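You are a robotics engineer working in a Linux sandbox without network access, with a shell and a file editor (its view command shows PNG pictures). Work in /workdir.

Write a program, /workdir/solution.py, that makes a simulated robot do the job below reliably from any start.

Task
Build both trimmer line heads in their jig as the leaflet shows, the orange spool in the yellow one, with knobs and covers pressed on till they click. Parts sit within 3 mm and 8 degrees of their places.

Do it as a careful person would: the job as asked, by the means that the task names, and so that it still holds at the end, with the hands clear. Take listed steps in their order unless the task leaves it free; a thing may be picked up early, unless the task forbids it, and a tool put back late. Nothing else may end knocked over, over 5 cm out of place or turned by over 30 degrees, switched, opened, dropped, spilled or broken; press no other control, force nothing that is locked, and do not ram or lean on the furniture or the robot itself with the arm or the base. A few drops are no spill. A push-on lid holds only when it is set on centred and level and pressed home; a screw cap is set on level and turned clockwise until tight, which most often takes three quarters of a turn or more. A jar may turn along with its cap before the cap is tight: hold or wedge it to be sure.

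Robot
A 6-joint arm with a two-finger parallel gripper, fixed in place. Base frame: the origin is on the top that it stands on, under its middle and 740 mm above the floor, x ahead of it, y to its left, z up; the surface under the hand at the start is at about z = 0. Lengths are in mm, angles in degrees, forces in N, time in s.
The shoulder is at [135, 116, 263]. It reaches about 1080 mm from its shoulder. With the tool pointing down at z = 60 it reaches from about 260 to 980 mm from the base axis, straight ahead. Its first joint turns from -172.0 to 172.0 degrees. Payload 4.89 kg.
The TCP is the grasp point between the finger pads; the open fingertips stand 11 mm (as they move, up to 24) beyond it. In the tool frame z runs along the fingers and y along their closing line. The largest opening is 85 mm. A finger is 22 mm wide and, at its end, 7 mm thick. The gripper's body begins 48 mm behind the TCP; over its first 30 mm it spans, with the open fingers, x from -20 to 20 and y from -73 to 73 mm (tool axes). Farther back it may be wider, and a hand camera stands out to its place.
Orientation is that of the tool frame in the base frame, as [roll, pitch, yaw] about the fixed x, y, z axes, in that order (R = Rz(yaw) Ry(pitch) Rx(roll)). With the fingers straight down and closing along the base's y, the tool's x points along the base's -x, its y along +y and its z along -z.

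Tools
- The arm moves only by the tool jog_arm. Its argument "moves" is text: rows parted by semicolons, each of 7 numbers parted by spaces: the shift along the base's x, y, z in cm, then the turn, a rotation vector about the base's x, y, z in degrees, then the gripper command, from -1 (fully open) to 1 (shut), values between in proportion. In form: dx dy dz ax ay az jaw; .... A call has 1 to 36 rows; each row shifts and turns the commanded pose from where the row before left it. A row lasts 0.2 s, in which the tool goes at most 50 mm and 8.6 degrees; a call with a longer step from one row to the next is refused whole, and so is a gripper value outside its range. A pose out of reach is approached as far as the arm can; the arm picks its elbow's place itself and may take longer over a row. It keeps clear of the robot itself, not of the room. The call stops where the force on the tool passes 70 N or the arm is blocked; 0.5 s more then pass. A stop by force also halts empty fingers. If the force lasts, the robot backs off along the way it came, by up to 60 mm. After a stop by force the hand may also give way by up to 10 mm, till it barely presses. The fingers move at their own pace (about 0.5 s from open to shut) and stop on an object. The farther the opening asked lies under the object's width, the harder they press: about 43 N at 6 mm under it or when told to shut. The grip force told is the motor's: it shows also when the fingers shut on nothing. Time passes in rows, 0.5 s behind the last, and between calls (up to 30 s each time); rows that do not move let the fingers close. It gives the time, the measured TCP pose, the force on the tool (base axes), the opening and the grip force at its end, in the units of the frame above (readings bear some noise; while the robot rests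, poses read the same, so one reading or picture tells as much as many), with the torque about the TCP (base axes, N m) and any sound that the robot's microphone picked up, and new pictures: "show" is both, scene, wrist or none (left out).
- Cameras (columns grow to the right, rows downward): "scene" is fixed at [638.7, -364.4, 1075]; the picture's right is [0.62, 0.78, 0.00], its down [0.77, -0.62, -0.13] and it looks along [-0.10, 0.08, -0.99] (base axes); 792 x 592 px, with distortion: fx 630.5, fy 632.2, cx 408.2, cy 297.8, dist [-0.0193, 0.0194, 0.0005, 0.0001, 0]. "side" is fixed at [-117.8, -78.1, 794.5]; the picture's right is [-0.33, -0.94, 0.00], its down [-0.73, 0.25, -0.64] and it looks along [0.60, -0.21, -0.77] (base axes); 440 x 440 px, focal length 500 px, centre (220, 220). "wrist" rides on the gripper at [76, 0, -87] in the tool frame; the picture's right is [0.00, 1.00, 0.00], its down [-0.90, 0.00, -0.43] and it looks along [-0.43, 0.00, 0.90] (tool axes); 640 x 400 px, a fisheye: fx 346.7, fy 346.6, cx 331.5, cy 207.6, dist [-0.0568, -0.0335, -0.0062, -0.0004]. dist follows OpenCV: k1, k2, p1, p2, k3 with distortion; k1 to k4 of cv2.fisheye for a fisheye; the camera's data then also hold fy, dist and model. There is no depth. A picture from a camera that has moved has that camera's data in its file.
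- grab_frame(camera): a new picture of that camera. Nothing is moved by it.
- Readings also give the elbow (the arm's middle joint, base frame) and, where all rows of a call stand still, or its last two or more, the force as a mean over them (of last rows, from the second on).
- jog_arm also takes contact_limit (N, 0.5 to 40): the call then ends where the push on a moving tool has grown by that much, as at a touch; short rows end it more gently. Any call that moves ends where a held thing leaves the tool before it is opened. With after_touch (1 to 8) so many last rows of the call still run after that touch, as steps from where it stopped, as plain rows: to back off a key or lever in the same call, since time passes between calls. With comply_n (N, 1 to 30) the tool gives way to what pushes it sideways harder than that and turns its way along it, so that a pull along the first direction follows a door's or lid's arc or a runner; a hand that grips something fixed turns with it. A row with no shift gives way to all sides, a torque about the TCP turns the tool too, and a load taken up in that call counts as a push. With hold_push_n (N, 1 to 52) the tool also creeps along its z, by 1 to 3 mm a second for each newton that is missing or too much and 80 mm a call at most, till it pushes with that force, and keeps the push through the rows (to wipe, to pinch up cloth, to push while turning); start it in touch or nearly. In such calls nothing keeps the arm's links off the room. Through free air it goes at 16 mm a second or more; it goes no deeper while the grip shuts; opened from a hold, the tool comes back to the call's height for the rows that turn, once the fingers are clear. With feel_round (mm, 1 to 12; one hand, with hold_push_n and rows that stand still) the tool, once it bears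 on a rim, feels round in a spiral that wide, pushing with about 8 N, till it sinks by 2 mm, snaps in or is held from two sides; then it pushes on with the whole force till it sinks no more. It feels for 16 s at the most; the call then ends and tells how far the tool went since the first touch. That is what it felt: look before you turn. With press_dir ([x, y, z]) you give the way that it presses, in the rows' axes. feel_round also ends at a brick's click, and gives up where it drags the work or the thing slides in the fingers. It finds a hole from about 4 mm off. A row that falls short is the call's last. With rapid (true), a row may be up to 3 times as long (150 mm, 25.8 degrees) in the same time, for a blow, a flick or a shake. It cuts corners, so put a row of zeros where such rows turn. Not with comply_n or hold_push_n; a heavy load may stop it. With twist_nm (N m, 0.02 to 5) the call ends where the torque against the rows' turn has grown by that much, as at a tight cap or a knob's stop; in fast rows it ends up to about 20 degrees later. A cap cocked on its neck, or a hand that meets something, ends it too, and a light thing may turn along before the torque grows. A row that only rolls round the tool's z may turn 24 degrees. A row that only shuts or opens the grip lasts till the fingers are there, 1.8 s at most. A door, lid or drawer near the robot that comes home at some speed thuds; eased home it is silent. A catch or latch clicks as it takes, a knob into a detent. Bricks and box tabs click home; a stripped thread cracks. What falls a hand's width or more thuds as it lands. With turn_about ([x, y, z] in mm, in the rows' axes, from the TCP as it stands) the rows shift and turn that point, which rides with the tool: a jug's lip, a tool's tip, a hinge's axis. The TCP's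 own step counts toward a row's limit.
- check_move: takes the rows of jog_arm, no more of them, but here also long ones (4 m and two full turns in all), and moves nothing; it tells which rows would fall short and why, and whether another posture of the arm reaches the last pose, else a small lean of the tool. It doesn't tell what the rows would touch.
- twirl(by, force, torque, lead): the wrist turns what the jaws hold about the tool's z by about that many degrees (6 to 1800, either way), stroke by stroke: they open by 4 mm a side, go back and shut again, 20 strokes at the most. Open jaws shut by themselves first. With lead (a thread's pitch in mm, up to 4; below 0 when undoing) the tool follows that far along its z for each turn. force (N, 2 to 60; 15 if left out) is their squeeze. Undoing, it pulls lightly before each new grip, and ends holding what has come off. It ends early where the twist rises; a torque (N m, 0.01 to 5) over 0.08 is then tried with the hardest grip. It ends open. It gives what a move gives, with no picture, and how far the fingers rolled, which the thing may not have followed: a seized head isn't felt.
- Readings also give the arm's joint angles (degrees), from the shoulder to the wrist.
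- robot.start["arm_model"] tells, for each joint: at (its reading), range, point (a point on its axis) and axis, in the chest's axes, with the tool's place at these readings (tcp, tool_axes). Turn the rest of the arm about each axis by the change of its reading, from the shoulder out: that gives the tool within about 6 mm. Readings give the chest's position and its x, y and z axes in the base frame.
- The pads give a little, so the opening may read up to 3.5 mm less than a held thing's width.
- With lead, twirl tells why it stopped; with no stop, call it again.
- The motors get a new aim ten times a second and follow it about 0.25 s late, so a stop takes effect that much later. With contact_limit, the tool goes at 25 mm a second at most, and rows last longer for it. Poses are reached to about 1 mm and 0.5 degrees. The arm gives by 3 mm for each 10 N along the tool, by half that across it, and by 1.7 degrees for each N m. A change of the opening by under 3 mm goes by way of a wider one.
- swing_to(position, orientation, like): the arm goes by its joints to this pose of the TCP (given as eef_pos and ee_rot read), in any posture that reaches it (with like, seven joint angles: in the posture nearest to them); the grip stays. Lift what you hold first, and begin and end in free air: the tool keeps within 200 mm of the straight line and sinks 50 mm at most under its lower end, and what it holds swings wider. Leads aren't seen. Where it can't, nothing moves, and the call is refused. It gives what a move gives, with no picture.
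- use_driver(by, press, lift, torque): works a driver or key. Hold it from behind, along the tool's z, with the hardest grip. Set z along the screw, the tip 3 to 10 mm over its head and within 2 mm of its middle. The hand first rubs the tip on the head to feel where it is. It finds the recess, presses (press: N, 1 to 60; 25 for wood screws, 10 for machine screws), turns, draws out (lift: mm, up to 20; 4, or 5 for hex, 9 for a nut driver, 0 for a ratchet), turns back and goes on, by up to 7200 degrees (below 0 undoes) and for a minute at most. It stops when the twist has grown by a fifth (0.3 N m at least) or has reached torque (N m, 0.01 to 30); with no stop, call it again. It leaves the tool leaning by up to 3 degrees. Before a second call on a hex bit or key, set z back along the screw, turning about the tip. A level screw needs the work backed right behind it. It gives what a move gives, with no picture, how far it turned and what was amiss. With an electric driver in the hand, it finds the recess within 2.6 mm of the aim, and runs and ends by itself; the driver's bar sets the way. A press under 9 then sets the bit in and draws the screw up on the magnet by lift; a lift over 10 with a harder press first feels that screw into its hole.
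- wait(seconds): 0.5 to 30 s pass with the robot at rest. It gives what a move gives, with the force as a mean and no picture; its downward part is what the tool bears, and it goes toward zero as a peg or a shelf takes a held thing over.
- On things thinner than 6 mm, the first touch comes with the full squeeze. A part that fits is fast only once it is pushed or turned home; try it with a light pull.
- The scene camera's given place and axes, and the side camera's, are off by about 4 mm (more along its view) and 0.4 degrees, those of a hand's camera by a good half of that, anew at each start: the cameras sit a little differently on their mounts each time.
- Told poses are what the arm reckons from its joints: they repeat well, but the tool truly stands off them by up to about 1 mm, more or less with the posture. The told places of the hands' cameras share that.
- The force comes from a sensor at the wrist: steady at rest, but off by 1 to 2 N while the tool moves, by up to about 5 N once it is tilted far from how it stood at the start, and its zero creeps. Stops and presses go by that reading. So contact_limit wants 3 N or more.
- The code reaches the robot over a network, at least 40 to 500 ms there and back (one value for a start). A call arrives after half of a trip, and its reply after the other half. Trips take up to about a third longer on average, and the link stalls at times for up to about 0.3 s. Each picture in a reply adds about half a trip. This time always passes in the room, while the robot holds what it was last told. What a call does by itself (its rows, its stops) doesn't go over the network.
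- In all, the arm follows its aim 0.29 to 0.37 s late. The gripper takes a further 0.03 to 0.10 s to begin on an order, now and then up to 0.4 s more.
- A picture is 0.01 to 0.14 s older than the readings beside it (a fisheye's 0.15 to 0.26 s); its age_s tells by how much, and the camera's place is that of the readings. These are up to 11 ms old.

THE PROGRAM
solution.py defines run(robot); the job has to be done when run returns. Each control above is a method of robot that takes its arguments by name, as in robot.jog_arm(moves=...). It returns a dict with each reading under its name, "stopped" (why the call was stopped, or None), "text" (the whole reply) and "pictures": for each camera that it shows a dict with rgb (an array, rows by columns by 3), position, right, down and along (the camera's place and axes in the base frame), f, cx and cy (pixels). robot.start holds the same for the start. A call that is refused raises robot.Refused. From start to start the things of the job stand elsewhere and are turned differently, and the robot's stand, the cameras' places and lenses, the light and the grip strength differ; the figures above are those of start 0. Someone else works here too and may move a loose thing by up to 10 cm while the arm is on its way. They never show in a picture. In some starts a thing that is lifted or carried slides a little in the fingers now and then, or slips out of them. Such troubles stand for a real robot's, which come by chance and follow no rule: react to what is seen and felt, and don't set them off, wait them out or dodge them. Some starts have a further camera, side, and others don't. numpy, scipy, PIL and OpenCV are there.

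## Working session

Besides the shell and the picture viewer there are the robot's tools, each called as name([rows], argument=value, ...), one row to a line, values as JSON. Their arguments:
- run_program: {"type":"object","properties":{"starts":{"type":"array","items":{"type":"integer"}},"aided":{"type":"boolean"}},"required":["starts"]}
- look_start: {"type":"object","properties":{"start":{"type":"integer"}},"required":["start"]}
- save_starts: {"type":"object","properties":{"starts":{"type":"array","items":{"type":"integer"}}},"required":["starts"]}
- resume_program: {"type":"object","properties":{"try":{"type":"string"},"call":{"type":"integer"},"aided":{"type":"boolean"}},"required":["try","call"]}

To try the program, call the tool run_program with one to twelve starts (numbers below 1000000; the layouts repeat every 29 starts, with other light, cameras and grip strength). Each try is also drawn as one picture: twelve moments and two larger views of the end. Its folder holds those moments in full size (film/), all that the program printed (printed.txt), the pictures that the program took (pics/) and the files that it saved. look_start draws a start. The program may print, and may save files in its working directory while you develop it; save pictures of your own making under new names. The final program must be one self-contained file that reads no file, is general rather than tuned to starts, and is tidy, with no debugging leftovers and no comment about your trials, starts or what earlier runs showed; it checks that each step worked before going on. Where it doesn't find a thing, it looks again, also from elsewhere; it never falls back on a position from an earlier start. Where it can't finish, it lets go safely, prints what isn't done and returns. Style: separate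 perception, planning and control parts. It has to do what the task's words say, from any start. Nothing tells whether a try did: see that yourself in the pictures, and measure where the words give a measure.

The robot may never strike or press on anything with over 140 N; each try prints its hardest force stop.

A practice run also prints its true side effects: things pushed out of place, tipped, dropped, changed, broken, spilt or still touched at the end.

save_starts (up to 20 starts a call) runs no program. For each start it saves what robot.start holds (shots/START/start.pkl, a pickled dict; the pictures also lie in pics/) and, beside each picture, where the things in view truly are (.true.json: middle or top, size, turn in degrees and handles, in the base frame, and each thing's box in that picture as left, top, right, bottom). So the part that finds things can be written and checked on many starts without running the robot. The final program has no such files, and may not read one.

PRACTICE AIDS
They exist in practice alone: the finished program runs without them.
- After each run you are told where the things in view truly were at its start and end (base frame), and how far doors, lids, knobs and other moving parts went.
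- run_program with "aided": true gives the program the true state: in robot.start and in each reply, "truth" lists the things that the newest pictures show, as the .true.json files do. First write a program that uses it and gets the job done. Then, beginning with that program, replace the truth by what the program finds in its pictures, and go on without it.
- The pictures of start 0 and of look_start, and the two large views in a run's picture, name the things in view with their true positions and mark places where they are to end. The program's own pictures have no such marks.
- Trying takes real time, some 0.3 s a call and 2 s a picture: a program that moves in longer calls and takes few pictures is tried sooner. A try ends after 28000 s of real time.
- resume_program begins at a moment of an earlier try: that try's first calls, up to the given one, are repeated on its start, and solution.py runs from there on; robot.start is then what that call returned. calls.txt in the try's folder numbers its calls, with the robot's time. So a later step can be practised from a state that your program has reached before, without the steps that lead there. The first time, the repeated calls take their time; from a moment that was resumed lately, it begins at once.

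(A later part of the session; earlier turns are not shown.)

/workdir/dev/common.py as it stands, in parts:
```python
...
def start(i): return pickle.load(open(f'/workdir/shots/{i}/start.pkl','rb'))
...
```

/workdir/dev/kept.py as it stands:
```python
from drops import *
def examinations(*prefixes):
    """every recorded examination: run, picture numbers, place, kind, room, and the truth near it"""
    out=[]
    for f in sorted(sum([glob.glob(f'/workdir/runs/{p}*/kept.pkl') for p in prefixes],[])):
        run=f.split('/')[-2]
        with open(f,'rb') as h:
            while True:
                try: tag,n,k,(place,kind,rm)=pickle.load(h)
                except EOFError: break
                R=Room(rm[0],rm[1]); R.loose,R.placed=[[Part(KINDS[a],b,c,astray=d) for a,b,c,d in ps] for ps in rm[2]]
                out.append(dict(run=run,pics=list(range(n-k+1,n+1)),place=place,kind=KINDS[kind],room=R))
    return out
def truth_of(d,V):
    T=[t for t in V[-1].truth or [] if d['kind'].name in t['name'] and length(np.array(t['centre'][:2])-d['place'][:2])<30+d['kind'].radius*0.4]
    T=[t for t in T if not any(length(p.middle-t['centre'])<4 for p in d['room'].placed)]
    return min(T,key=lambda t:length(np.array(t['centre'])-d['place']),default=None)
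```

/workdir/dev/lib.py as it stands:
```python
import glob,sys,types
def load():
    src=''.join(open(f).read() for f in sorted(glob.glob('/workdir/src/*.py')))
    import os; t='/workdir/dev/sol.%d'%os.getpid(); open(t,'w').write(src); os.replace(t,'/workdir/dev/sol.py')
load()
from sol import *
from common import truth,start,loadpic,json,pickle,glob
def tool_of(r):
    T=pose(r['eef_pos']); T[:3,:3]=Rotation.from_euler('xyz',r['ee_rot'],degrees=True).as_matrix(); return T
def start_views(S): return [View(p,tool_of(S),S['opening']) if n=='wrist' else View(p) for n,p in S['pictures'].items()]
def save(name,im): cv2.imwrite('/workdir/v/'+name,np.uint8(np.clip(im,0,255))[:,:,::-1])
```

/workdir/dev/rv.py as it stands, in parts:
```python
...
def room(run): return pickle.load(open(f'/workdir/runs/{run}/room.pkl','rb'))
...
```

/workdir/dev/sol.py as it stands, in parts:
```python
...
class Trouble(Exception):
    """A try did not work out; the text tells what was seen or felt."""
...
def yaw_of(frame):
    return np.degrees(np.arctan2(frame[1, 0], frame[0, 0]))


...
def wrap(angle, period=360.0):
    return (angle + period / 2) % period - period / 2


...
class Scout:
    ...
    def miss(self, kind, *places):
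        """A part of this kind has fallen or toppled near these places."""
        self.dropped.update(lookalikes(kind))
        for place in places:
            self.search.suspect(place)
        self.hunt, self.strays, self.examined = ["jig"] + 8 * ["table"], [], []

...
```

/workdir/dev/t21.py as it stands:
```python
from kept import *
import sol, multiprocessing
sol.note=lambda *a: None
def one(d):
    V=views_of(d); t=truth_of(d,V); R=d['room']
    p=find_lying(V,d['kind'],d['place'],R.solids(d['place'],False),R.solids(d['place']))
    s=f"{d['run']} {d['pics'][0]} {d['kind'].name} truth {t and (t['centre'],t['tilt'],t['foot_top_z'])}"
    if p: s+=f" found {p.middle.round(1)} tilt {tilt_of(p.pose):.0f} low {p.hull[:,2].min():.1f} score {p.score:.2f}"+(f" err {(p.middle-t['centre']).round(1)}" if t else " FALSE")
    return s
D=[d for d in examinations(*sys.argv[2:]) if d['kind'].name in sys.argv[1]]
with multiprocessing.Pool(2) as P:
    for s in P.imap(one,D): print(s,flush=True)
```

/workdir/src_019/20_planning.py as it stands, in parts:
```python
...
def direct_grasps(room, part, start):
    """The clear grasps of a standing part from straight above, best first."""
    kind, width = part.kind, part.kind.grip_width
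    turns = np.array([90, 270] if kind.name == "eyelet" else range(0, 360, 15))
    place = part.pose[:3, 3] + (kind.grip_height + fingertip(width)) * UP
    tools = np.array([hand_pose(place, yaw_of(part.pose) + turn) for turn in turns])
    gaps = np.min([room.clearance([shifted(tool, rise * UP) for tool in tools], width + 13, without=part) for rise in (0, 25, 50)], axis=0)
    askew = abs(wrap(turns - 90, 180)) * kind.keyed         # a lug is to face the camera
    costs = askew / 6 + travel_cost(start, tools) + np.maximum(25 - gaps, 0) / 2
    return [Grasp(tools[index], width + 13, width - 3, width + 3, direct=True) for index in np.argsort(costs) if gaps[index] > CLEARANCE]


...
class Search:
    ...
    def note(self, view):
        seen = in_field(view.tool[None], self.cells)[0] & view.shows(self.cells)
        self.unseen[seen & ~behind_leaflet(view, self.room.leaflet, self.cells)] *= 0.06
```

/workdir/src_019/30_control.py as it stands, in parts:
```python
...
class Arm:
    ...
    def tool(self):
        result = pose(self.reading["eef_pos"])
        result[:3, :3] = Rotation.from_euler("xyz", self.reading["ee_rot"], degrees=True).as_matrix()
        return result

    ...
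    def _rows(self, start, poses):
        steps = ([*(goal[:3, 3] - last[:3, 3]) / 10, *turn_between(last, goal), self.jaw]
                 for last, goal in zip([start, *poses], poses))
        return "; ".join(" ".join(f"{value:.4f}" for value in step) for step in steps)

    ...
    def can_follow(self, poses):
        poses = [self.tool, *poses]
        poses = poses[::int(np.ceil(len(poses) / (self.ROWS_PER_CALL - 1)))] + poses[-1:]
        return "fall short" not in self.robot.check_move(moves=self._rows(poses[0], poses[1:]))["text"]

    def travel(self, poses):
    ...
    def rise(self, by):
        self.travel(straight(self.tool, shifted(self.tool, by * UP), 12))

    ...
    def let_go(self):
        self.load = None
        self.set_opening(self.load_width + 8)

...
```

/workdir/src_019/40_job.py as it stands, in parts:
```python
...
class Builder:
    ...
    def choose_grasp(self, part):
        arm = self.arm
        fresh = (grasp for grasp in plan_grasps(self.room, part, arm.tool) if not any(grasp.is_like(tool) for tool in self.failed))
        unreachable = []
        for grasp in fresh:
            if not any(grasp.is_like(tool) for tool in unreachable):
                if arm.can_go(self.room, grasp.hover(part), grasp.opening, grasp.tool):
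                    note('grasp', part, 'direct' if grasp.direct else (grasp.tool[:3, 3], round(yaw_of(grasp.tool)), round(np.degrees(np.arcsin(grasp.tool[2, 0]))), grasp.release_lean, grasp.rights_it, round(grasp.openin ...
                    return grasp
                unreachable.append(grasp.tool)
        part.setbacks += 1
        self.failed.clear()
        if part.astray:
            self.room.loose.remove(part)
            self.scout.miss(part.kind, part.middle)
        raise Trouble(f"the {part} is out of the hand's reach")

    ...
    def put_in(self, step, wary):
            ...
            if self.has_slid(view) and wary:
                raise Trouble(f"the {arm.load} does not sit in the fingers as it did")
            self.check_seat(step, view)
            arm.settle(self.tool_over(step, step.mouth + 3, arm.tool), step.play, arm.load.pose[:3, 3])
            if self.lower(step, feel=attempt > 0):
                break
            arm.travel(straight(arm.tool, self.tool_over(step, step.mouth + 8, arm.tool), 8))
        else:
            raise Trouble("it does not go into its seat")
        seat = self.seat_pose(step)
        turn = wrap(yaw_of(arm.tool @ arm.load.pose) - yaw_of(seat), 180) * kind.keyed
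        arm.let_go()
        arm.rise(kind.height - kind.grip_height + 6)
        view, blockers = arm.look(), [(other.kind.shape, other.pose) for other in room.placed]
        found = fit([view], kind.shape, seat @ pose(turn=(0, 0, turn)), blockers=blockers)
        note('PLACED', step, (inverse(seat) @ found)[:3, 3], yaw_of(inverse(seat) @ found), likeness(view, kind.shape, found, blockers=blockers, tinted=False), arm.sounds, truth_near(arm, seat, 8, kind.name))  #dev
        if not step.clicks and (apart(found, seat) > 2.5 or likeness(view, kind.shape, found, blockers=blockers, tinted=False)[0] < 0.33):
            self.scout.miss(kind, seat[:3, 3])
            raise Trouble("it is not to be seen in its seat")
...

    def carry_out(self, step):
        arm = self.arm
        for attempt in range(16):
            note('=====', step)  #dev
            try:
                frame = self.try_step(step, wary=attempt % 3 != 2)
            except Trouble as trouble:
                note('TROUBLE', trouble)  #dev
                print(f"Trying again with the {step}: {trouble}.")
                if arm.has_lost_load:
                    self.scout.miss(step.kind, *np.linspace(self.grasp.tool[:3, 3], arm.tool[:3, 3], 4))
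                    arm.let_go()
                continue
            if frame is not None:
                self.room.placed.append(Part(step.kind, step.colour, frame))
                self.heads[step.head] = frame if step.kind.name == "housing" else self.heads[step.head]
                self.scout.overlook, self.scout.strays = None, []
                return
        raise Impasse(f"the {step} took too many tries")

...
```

```bash
cd /workdir/dev && ls -la sol.py && cat rv.py && sed -i 's/def one(d):/def one(i):\n    d=D[i]/; s/P.imap(one,D)/P.imap(one,range(len(D)))/' t21.py && time python3 t21.py spring,eyelet 018 019
```

```text
-rw-r--r-- 1 agent agent 96234 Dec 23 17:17 sol.py
from lib import *
import os
np.set_printoptions(precision=2,suppress=True,linewidth=200)
def records(run):
    d=f'/workdir/runs/{run}'; R=[]
    with open(d+'/views.pkl','rb') as f:
        while True:
            try: R.append(pickle.load(f))
            except EOFError: break
    files=sorted(glob.glob(d+'/pics/*wrist.png'),key=lambda f:int(os.path.basename(f).split('_')[0]))[1:]
    return {r[0]:(f,)+r[1:] for r,f in zip(R,files)}
def view(R,n,m=None):
    f,tool,op,mount,tr,pos=R[n]; p=loadpic(f); assert abs(p['position']-pos).max()<0.2
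    v=View(p,tool,op,mount if m is None else m); v.rgb=p['rgb']; v.truth=tr; return v
def room(run): return pickle.load(open(f'/workdir/runs/{run}/room.pkl','rb'))
def overlay(v,shape,frame,blockers=(),half=110,zoom=2):
    c=v.project(apply(frame,[0,0,10])); M=np.array([[zoom,0,half*zoom-c[0]*zoom],[0,zoom,half*zoom-c[1]*zoom]])
    im=cv2.warpAffine(v.rgb,M,(2*half*zoom,)*2,flags=cv2.INTER_CUBIC)
    for p in visible_edges(v,shape,frame,blockers)[1]: cv2.circle(im,tuple(np.int32((M@[*p,1])*16)),14,(0,255,255),-1,cv2.LINE_AA,4)
    return im
018_start22 70 eyelet truth ([521.0, -300.0, 31.0], 0, [23.0, 40.0]) found [ 521.4 -300.1   31.1] tilt 0 low 23.4 score 0.65 err [ 0.4 -0.1  0.1]
018_start22 90 spring truth ([176.0, -458.0, 8.0], 0, [0.0, 16.0]) found [ 175.4 -458.     8.7] tilt 5 low 0.3 score 0.52 err [-0.6  0.   0.7]
018_start22 98 spring truth ([483.0, -300.0, 22.0], 0, [14.0, 30.0]) found [ 482.4 -300.6   21.6] tilt 7 low 13.0 score 0.57 err [-0.6 -0.6 -0.4]
018_start23 33 eyelet truth ([729.0, -230.0, 8.0], 0, [0.0, 17.0]) found [ 728.7 -230.2    7.9] tilt 4 low -0.3 score 0.51 err [-0.3 -0.2 -0.1]
018_start23 60 eyelet truth ([175.0, -278.0, 8.0], 0, [0.0, 17.0]) found [ 174.5 -277.5    8. ] tilt 0 low 0.4 score 0.61 err [-0.5  0.5  0. ]
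018_start24 39 eyelet truth ([743.0, -292.0, 8.0], 0, [0.0, 17.0]) found [ 743.  -291.6    7.7] tilt 1 low 0.1 score 0.56 err [-0.   0.4 -0.3]
018_start24 57 eyelet truth ([861.0, -413.0, 8.0], 0, [0.0, 17.0]) found [ 861.  -412.5    8.4] tilt 1 low 0.7 score 0.56 err [0.  0.5 0.4]
018_start24 69 eyelet truth ([184.0, -344.0, 8.0], 0, [0.0, 17.0]) found [ 183.7 -344.5    7.9] tilt 1 low 0.1 score 0.47 err [-0.3 -0.5 -0.1]
018_start24 76 eyelet truth ([393.0, -309.0, 8.0], 0, [0.0, 17.0]) found [ 392.8 -309.     7.9] tilt 1 low 0.3 score 0.47 err [-0.2 -0.  -0.1]
018_start24 97 spring truth ([439.0, -210.0, 8.0], 0, [0.0, 16.0]) found [ 439.4 -210.3    9.7] tilt 4 low 1.5 score 0.54 err [ 0.4 -0.3  1.7]
018_start25 61 spring truth ([285.0, -553.0, 8.0], 0, [0.0, 16.0]) found [ 284.7 -552.7    9.1] tilt 3 low 1.2 score 0.42 err [-0.3  0.3  1.1]
018_start26 65 spring truth None
018_start26 69 spring truth ([833.0, -124.0, 8.0], 0, [0.0, 16.0]) found [ 832.7 -123.6    9.1] tilt 2 low 1.3 score 0.51 err [-0.3  0.4  1.1]
018_start26 76 spring truth None
018_start26 79 spring truth ([571.0, -257.0, 18.0], 0, [10.0, 26.0]) found [ 570.8 -256.9   18.7] tilt 3 low 10.7 score 0.48 err [-0.2  0.1  0.7]
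018_start27 43 eyelet truth ([378.0, -135.0, 8.0], 0, [0.0, 17.0]) found [ 378.6 -134.3    8.7] tilt 4 low 0.7 score 0.49 err [0.6 0.7 0.7]
018_start27 60 eyelet truth ([744.0, -241.0, 8.0], 0, [0.0, 17.0]) found [ 744.2 -240.9    8.6] tilt 3 low 0.6 score 0.52 err [0.2 0.1 0.6]
018_start27 70 eyelet truth ([183.0, -257.0, 8.0], 0, [0.0, 17.0]) found [ 183.3 -256.4    8. ] tilt 2 low 0.2 score 0.45 err [0.3 0.6 0. ]
018_start28 50 eyelet truth ([692.0, -469.0, 8.0], 0, [0.0, 17.0]) found [ 692.5 -469.7    8. ] tilt 3 low 0.0 score 0.53 err [ 0.5 -0.7  0. ]
018_start28 65 spring truth ([556.0, -279.0, 22.0], 0, [14.0, 30.0]) found [ 555.9 -279.9   22.1] tilt 1 low 14.5 score 0.54 err [-0.1 -0.9  0.1]
018_start28 74 spring truth ([399.0, -242.0, 18.0], 0, [10.0, 26.0]) found [ 398.9 -242.3   19.3] tilt 2 low 11.4 score 0.52 err [-0.1 -0.3  1.3]
018_start28 81 spring truth ([515.0, -255.0, 18.0], 0, [10.0, 26.0]) found [ 514.7 -255.5   18.4] tilt 5 low 10.1 score 0.52 err [-0.3 -0.5  0.4]
018_start28 104 spring truth ([568.0, -299.0, 22.0], 0, [14.0, 30.0]) found [ 551.9 -276.8   23.3] tilt 3 low 15.3 score 0.53 err [-16.1  22.2   1.3]
019_start30 36 eyelet truth ([630.0, -319.0, 20.0], 90, [14.0, 25.0]) found [ 629.4 -318.9   19.7] tilt 85 low 13.1 score 0.59 err [-0.6  0.1 -0.3]
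019_start30 41 eyelet truth ([602.0, -425.0, 6.0], 90, [0.0, 11.0]) found [ 601.2 -424.7    5.9] tilt 84 low -0.5 score 0.57 err [-0.8  0.3 -0.1]
019_start30 70 spring truth ([604.0, -281.0, 22.0], 0, [14.0, 30.0]) found [ 603.7 -281.5   22. ] tilt 1 low 14.3 score 0.67 err [-0.3 -0.5  0. ]
019_start30 83 spring truth ([429.0, -190.0, 8.0], 0, [0.0, 16.0]) found [ 428.1 -190.5    8.2] tilt 2 low 0.4 score 0.52 err [-0.9 -0.5  0.2]
019_start31 47 eyelet truth ([337.0, -259.0, 6.0], 90, [0.0, 11.0]) found [ 337.7 -257.2    5.9] tilt 91 low 0.4 score 0.55 err [ 0.7  1.8 -0.1]
019_start31 52 eyelet truth ([386.0, -184.0, 6.0], 90, [0.0, 11.0]) found [ 386.2 -182.3    6.1] tilt 91 low 0.3 score 0.46 err [0.2 1.7 0.1]
019_start31 71 spring truth None
019_start31 130 spring truth ([632.0, -282.0, 23.0], 90, [10.0, 36.0])
019_start31 134 spring truth ([632.0, -282.0, 23.0], 90, [10.0, 36.0]) found [ 631.8 -280.7   22.9] tilt 78 low 12.3 score 0.34 err [-0.2  1.3 -0.1]
019_start31 138 spring truth ([630.0, -217.0, 9.0], 90, [-4.0, 22.0]) found [ 629.5 -216.1   11.5] tilt 80 low 1.1 score 0.35 err [-0.5  0.9  2.5]
019_start31 143 spring truth ([671.0, -181.0, 9.0], 90, [-4.0, 22.0]) found [ 671.7 -179.3    6.5] tilt 92 low -3.0 score 0.44 err [ 0.7  1.7 -2.5]
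019_start33 62 spring truth ([258.0, -548.0, 22.0], 0, [14.0, 30.0]) found [ 257.1 -548.2   22.7] tilt 2 low 14.8 score 0.60 err [-0.9 -0.2  0.7]
019_start35 73 spring truth ([499.0, -304.0, 23.0], 90, [11.0, 35.0]) found [ 498.6 -303.9   23.4] tilt 90 low 14.1 score 0.39 err [-0.4  0.1  0.4]
019_start36 52 eyelet truth ([249.0, -611.0, 47.0], 53, [33.0, 61.0]) found [ 249.6 -611.5   43.7] tilt 121 low 30.9 score 0.43 err [ 0.6 -0.5 -3.3]
019_start36 65 spring truth ([265.0, -441.0, 22.0], 0, [14.0, 30.0]) found [ 265.  -440.3   22.1] tilt 2 low 14.3 score 0.53 err [-0.   0.7  0.1]
019_start38 64 spring truth None
019_start38 67 spring truth ([277.0, -391.0, 23.0], 90, [11.0, 35.0]) found [ 277.9 -391.6   24. ] tilt 84 low 14.0 score 0.37 err [ 0.9 -0.6  1. ]
019_start38 80 spring truth ([411.0, -93.0, 8.0], 0, [0.0, 16.0]) found [411.4 -92.9   9.3] tilt 4 low 1.1 score 0.55 err [0.4 0.1 1.3]
019_start38 87 spring truth ([278.0, -531.0, 22.0], 0, [14.0, 30.0]) found [ 278.8 -531.1   24.4] tilt 4 low 16.3 score 0.59 err [ 0.8 -0.1  2.4]
019_start38 96 spring truth ([180.0, -498.0, 8.0], 0, [0.0, 16.0]) found [ 180.3 -498.     8.9] tilt 3 low 1.0 score 0.52 err [0.3 0.  0.9]
019_start40 55 eyelet truth ([275.0, -794.0, 8.0], 0, [0.0, 17.0]) found [ 275.3 -795.     7.8] tilt 1 low 0.1 score 0.52 err [ 0.3 -1.  -0.2]
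019_start40 62 eyelet truth ([318.0, -501.0, 20.0], 90, [14.0, 25.0]) found [ 318.6 -501.1   19.8] tilt 90 low 14.2 score 0.51 err [ 0.6 -0.1 -0.2]
019_start40 66 eyelet truth ([419.0, -462.0, 6.0], 90, [0.0, 11.0]) found [ 419.1 -462.8    6.1] tilt 88 low 0.2 score 0.56 err [ 0.1 -0.8  0.1]
019_start40 85 spring truth ([241.0, -631.0, 9.0], 90, [0.0, 18.0]) found [ 241.  -631.6    7.7] tilt 89 low -1.6 score 0.45 err [ 0.  -0.6 -1.3]
019_start40 92 spring truth ([317.0, -539.0, 22.0], 180, [14.0, 30.0]) found [ 316.7 -538.8   23.3] tilt 1 low 15.7 score 0.60 err [-0.3  0.2  1.3]
019_start44 38 eyelet truth ([544.0, -245.0, 20.0], 90, [14.0, 25.0]) found [ 544.3 -245.9   20.2] tilt 91 low 14.3 score 0.60 err [ 0.3 -0.9  0.2]
019_start44 43 eyelet truth ([498.0, -130.0, 6.0], 90, [0.0, 11.0]) found [ 498.4 -130.5    6.3] tilt 92 low 0.5 score 0.53 err [ 0.4 -0.5  0.3]
019_start44 56 eyelet truth ([453.0, -247.0, 20.0], 90, [14.0, 25.0]) found [ 454.  -246.5   21. ] tilt 83 low 14.7 score 0.59 err [1.  0.5 1. ]
019_start44 61 eyelet truth ([500.0, -130.0, 6.0], 90, [0.0, 11.0]) found [ 501.  -131.     6.1] tilt 91 low 0.4 score 0.55 err [ 1.  -1.   0.1]
019_start44 90 spring truth ([443.0, -274.0, 22.0], 0, [14.0, 30.0]) found [ 443.8 -274.7   22.5] tilt 3 low 14.5 score 0.61 err [ 0.8 -0.7  0.5]
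real	9m1.949s
user	16m35.291s
sys	1m19.411s
```

```bash
cd /workdir && grep -n "^grasp" runs/01[689]*/log.txt | grep -v direct | head -60; ls runs | tail -30
```

```text
runs/016_start0/log.txt:98:grasp red housing (array([353.82,  -1.99,  38.46]), 33, -11, np.int64(-11), np.True_, np.float64(25.0), np.float64(12.0))
runs/016_start0/log.txt:105:grasp red housing (array([351.31,  -0.28,  38.46]), 76, -11, np.int64(-11), np.True_, np.float64(25.0), np.float64(12.0))
runs/016_start20/log.txt:385:grasp spring (array([ 254.35, -120.51,   28.58]), 17, -22, np.int64(-22), np.True_, np.float64(31.6), np.float64(18.6))
runs/016_start20/log.txt:392:grasp spring (array([ 254.4 , -120.51,   28.58]), 19, -22, np.int64(-22), np.True_, np.float64(31.6), np.float64(18.6))
runs/016_start20/log.txt:571:grasp knob (array([ 820.3 , -544.55,   26.98]), -177, -11, np.int64(-11), np.True_, np.float64(46.0), np.float64(33.0))
runs/016_start20/log.txt:579:grasp knob (array([ 820.26, -544.61,   26.99]), 176, -11, np.int64(-11), np.True_, np.float64(46.0), np.float64(33.0))
runs/016_start21/log.txt:398:grasp spring (array([ 932.4 , -281.25,   27.41]), 166, -11, np.int64(-11), np.True_, np.float64(31.6), np.float64(18.6))
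runs/016_start21/log.txt:405:grasp spring (array([ 937.19, -278.62,   27.41]), 86, -11, np.int64(-11), np.True_, np.float64(31.6), np.float64(18.6))
runs/016_start21/log.txt:510:grasp green spool (array([ 220.02, -260.38,   50.22]), 75, 0, np.int64(0), np.True_, np.float64(33.0), np.float64(20.0))
runs/016_start21/log.txt:518:grasp green spool (array([ 220.17, -260.66,   50.22]), 68, 0, np.int64(0), np.True_, np.float64(33.0), np.float64(20.0))
runs/018_start22/log.txt:79:grasp yellow housing (array([ 691.26, -197.81,   48.26]), 122, 0, np.int64(13), np.True_, np.float64(25.0), np.float64(12.0))
runs/018_start22/log.txt:176:grasp yellow housing (array([ 658.1 , -211.96,   47.25]), 102, 0, np.int64(13), np.True_, np.float64(25.0), np.float64(12.0))
runs/018_start22/log.txt:582:grasp spring (array([ 482.42, -300.58,   41.39]), 148, 0, np.int64(0), np.True_, np.float64(31.5), np.float64(18.5))
runs/018_start22/log.txt:856:grasp yellow cover (array([ 922.38, -466.21,   28.56]), 9, 26, np.int64(26), np.True_, np.float64(60.4), np.float64(47.4))
runs/018_start22/log.txt:863:grasp yellow cover (array([ 922.14, -465.15,   28.56]), 2, 26, np.int64(26), np.True_, np.float64(60.4), np.float64(47.4))
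runs/018_start23/log.txt:89:grasp red housing (array([ 295.17, -128.82,   38.46]), 9, -11, np.int64(-11), np.True_, np.float64(24.8), np.float64(11.8))
runs/018_start23/log.txt:98:grasp red housing (array([ 293.12, -132.74,   38.33]), 106, 13, np.int64(13), np.True_, np.float64(24.9), np.float64(11.9))
runs/018_start23/log.txt:277:grasp eyelet (array([ 479.48, -139.62,   26.5 ]), 99, 0, np.int64(0), np.True_, np.float64(32.4), np.float64(19.4))
runs/018_start23/log.txt:283:grasp eyelet (array([ 479.88, -140.1 ,   26.5 ]), 96, 0, np.int64(0), np.True_, np.float64(32.4), np.float64(19.4))
runs/018_start23/log.txt:472:grasp orange spool (array([ 879.95, -443.64,   49.89]), 143, -11, np.int64(-11), np.True_, np.float64(33.0), np.float64(20.0))
runs/018_start23/log.txt:479:grasp orange spool (array([ 881.72, -441.71,   49.76]), -79, 13, np.int64(13), np.True_, np.float64(32.9), np.float64(19.9))
runs/018_start24/log.txt:278:grasp eyelet (array([ 253.83, -215.39,   27.49]), 120, 13, np.int64(13), np.True_, np.float64(32.4), np.float64(19.4))
runs/018_start24/log.txt:284:grasp eyelet (array([ 253.78, -214.66,   27.49]), 121, 13, np.int64(13), np.True_, np.float64(32.4), np.float64(19.4))
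runs/018_start24/log.txt:468:grasp eyelet (array([ 392.6 , -309.15,   26.5 ]), 153, 0, np.int64(0), np.True_, np.float64(32.4), np.float64(19.4))
runs/018_start24/log.txt:474:grasp eyelet (array([ 392.71, -308.88,   26.5 ]), 153, 0, np.int64(0), np.True_, np.float64(32.4), np.float64(19.4))
runs/018_start24/log.txt:616:grasp spring (array([ 439.44, -209.99,   26.27]), 93, 0, np.int64(0), np.True_, np.float64(31.6), np.float64(18.6))
runs/018_start24/log.txt:622:grasp spring (array([ 439.13, -210.12,   26.27]), 103, 0, np.int64(0), np.True_, np.float64(31.6), np.float64(18.6))
runs/018_start24/log.txt:680:grasp orange spool (array([ 823.32, -585.5 ,   48.9 ]), 96, -22, np.int64(-22), np.True_, np.float64(33.0), np.float64(20.0))
runs/018_start24/log.txt:687:grasp orange spool (array([ 822.76, -583.77,   49.73]), -83, 26, np.int64(26), np.True_, np.float64(33.0), np.float64(20.0))
runs/018_start24/log.txt:913:grasp yellow cover (array([ 618.65, -299.98,   71.2 ]), 99, 0, np.int64(0), np.True_, np.float64(60.4), np.float64(47.4))
runs/018_start25/log.txt:409:grasp orange spool (array([ 204.4 , -137.41,   49.69]), 144, 26, np.int64(26), np.True_, np.float64(33.0), np.float64(20.0))
runs/018_start25/log.txt:417:grasp orange spool (array([ 207.86, -139.55,   49.73]), 143, 26, np.int64(26), np.True_, np.float64(33.0), np.float64(20.0))
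runs/018_start25/log.txt:515:grasp knob (array([ 176.94, -228.89,   26.17]), 143, 13, np.int64(13), np.True_, np.float64(46.0), np.float64(33.0))
runs/018_start25/log.txt:522:grasp knob (array([ 177.04, -227.66,   26.17]), 147, 13, np.int64(13), np.True_, np.float64(46.0), np.float64(33.0))
runs/018_start25/log.txt:575:grasp knob (array([ 176.63, -229.61,   26.17]), 139, 13, np.int64(13), np.True_, np.float64(46.0), np.float64(33.0))
runs/018_start25/log.txt:582:grasp knob (array([ 176.63, -228.51,   26.17]), 139, 13, np.int64(13), np.True_, np.float64(46.0), np.float64(33.0))
runs/018_start25/log.txt:728:grasp red cover (array([ 392.13, -426.4 ,   40.15]), 170, 13, np.int64(0), np.True_, np.float64(60.4), np.float64(47.4))
runs/018_start26/log.txt:90:grasp red housing (array([329.37, -86.56,  38.33]), 129, 13, np.int64(13), np.True_, np.float64(25.0), np.float64(12.0))
runs/018_start26/log.txt:97:grasp red housing (array([329.24, -86.35,  38.33]), 128, 13, np.int64(13), np.True_, np.float64(25.0), np.float64(12.0))
runs/018_start26/log.txt:487:grasp spring (array([ 570.75, -256.91,   36.95]), 129, 0, np.int64(0), np.True_, np.float64(31.8), np.float64(18.8))
runs/018_start26/log.txt:623:grasp knob (array([ 957.41, -328.95,   26.85]), 0, 13, np.int64(13), np.True_, np.float64(46.0), np.float64(33.0))
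runs/018_start26/log.txt:630:grasp knob (array([ 957.81, -329.  ,   26.85]), 2, 13, np.int64(13), np.True_, np.float64(46.0), np.float64(33.0))
runs/018_start27/log.txt:41:grasp yellow housing (array([ 836.74, -522.31,   38.46]), 121, -11, np.int64(-11), np.True_, np.float64(24.9), np.float64(11.9))
runs/018_start27/log.txt:49:grasp yellow housing (array([ 834.37, -526.64,   38.33]), 14, 13, np.int64(13), np.True_, np.float64(25.0), np.float64(12.0))
runs/018_start27/log.txt:129:grasp red housing (array([ 265.2 , -127.24,   37.46]), -41, -22, np.int64(-22), np.True_, np.float64(25.0), np.float64(12.0))
runs/018_start27/log.txt:137:grasp red housing (array([ 266.59, -126.56,   37.65]), 148, 13, np.int64(13), np.True_, np.float64(24.8), np.float64(11.8))
runs/018_start27/log.txt:337:grasp eyelet (array([ 958.  , -186.56,   27.63]), 169, -11, np.int64(-11), np.True_, np.float64(32.4), np.float64(19.4))
runs/018_start27/log.txt:345:grasp eyelet (array([ 958.04, -185.81,   27.63]), 168, -11, np.int64(-11), np.True_, np.float64(32.4), np.float64(19.4))
runs/018_start27/log.txt:462:grasp eyelet (array([ 186.04, -259.57,   27.64]), 133, 13, np.int64(13), np.True_, np.float64(24.0), np.float64(11.0))
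runs/018_start27/log.txt:468:grasp eyelet (array([ 185.87, -259.71,   27.64]), 132, 13, np.int64(13), np.True_, np.float64(24.0), np.float64(11.0))
runs/018_start28/log.txt:290:grasp eyelet (array([ 761.29, -590.64,   27.57]), 56, -22, np.float64(-21.999999999999996), np.False_, np.float64(35.3), np.float64(22.3))
runs/018_start28/log.txt:298:grasp eyelet (array([ 761.52, -590.54,   27.57]), 56, -22, np.float64(-22.0), np.False_, np.float64(35.3), np.float64(22.3))
runs/018_start28/log.txt:393:grasp spring (array([ 503.48, -386.99,   26.27]), 92, 0, np.int64(0), np.True_, np.float64(31.6), np.float64(18.6))
runs/018_start28/log.txt:400:grasp spring (array([ 503.54, -387.13,   26.27]), 91, 0, np.int64(0), np.True_, np.float64(31.6), np.float64(18.6))
runs/018_start28/log.txt:471:grasp spring (array([ 241.62, -179.86,   27.41]), -26, -11, np.int64(-11), np.True_, np.float64(31.6), np.float64(18.6))
runs/018_start28/log.txt:478:grasp spring (array([ 241.31, -180.31,   27.41]), -29, -11, np.int64(-11), np.True_, np.float64(31.6), np.float64(18.6))
runs/018_start28/log.txt:539:grasp spring (array([ 398.85, -242.32,   37.53]), 99, 0, np.int64(0), np.True_, np.float64(31.6), np.float64(18.6))
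runs/018_start28/log.txt:592:grasp spring (array([ 514.72, -255.48,   36.62]), 110, 0, np.int64(0), np.True_, np.float64(32.6), np.float64(19.6))
runs/018_start3/log.txt:167:grasp red housing (array([ 400.54, -291.97,   47.72]), 175, 0, np.int64(13), np.True_, np.float64(25.0), np.float64(12.0))
runs/018_start3/log.txt:601:grasp eyelet (array([ 251.85, -195.06,   27.64]), 129, 13, np.int64(13), np.True_, np.float64(24.0), np.float64(11.0))
014_start19
014_start5
014_start8
014_start9
015_start0
015_start1
015_start2
015_start4
015_start6
015_start7
016_start0
016_start20
016_start21
017_start47
018_start22
018_start23
018_start24
018_start25
018_start26
018_start27
018_start28
018_start3
019_start30
019_start31
019_start33
019_start35
019_start36
019_start38
019_start40
019_start44
```

```bash
cd /workdir && python3 - <<'EOF'
def sub(path, old, new):
    s=open(path).read(); assert s.count(old)==1, (path, old, s.count(old)); open(path,'w').write(s.replace(old,new))
J='src/40_job.py'
sub(J,'''        else:
            raise Trouble("it does not go into its seat")
''','''        else:
            self.scout.hunt = ["jig", "table"]
            raise Trouble("it does not go into its seat")
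''')
sub(J,'''    def carry_out(self, step):
        arm = self.arm
        for attempt in range(16):
''','''    def recover(self, step):
        """After a try that failed: takes the hand clear of anything that it has met or lost."""
        arm = self.arm
        lost = arm.has_lost_load
        if lost:
            self.scout.miss(step.kind, *np.linspace(self.grasp.tool[:3, 3], arm.tool[:3, 3], 4))
            arm.let_go()
        if lost or arm.reading["stopped"]:
            with contextlib.suppress(Trouble):
                arm.rise(40)

    def carry_out(self, step):
        self.failed.clear()
        for attempt in range(24):
''')
sub(J,'''                if arm.has_lost_load:
                    self.scout.miss(step.kind, *np.linspace(self.grasp.tool[:3, 3], arm.tool[:3, 3], 4))
                    arm.let_go()
                continue
''','''                self.recover(step)
                continue
''')
sub(J,'''                unreachable.append(grasp.tool)
''','''                note('   unreachable', grasp.direct, grasp.tool[:3, 3], round(yaw_of(grasp.tool)))  #dev
                unreachable.append(grasp.tool)
''')
C='src/30_control.py'
sub(C,'''        return "fall short" not in self.robot.check_move(moves=self._rows(poses[0], poses[1:]))["text"]
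''','''        text = self.robot.check_move(moves=self._rows(poses[0], poses[1:]))["text"]
        if "fall short" in text: note('   CHECK', len(poses), text[:300])  #dev
        return "fall short" not in text
''')
L='src/20_planning.py'
sub(L,'''    askew = abs(wrap(turns - 90, 180)) * kind.keyed ''','''    if part in room.loose: note('   direct gaps', gaps.round())  #dev
    askew = abs(wrap(turns - 90, 180)) * kind.keyed ''')
EOF
dev/build.sh dev; python3 - <<'EOF'
import pickle
s=pickle.load(open('/workdir/shots/0/start.pkl','rb')); print(s.keys()); print(s.get('stopped','MISSING'))
EOF
```

```text
1877 solution.py
dict_keys(['stopped', 'text', 'clock', 'eef_pos', 'ee_rot', 'force', 'ft_torque', 'opening', 'grasp_force', 'joint angles', 'elbow', 'chest position', 'chest axes', 'pictures', 'arm_model'])
None
```

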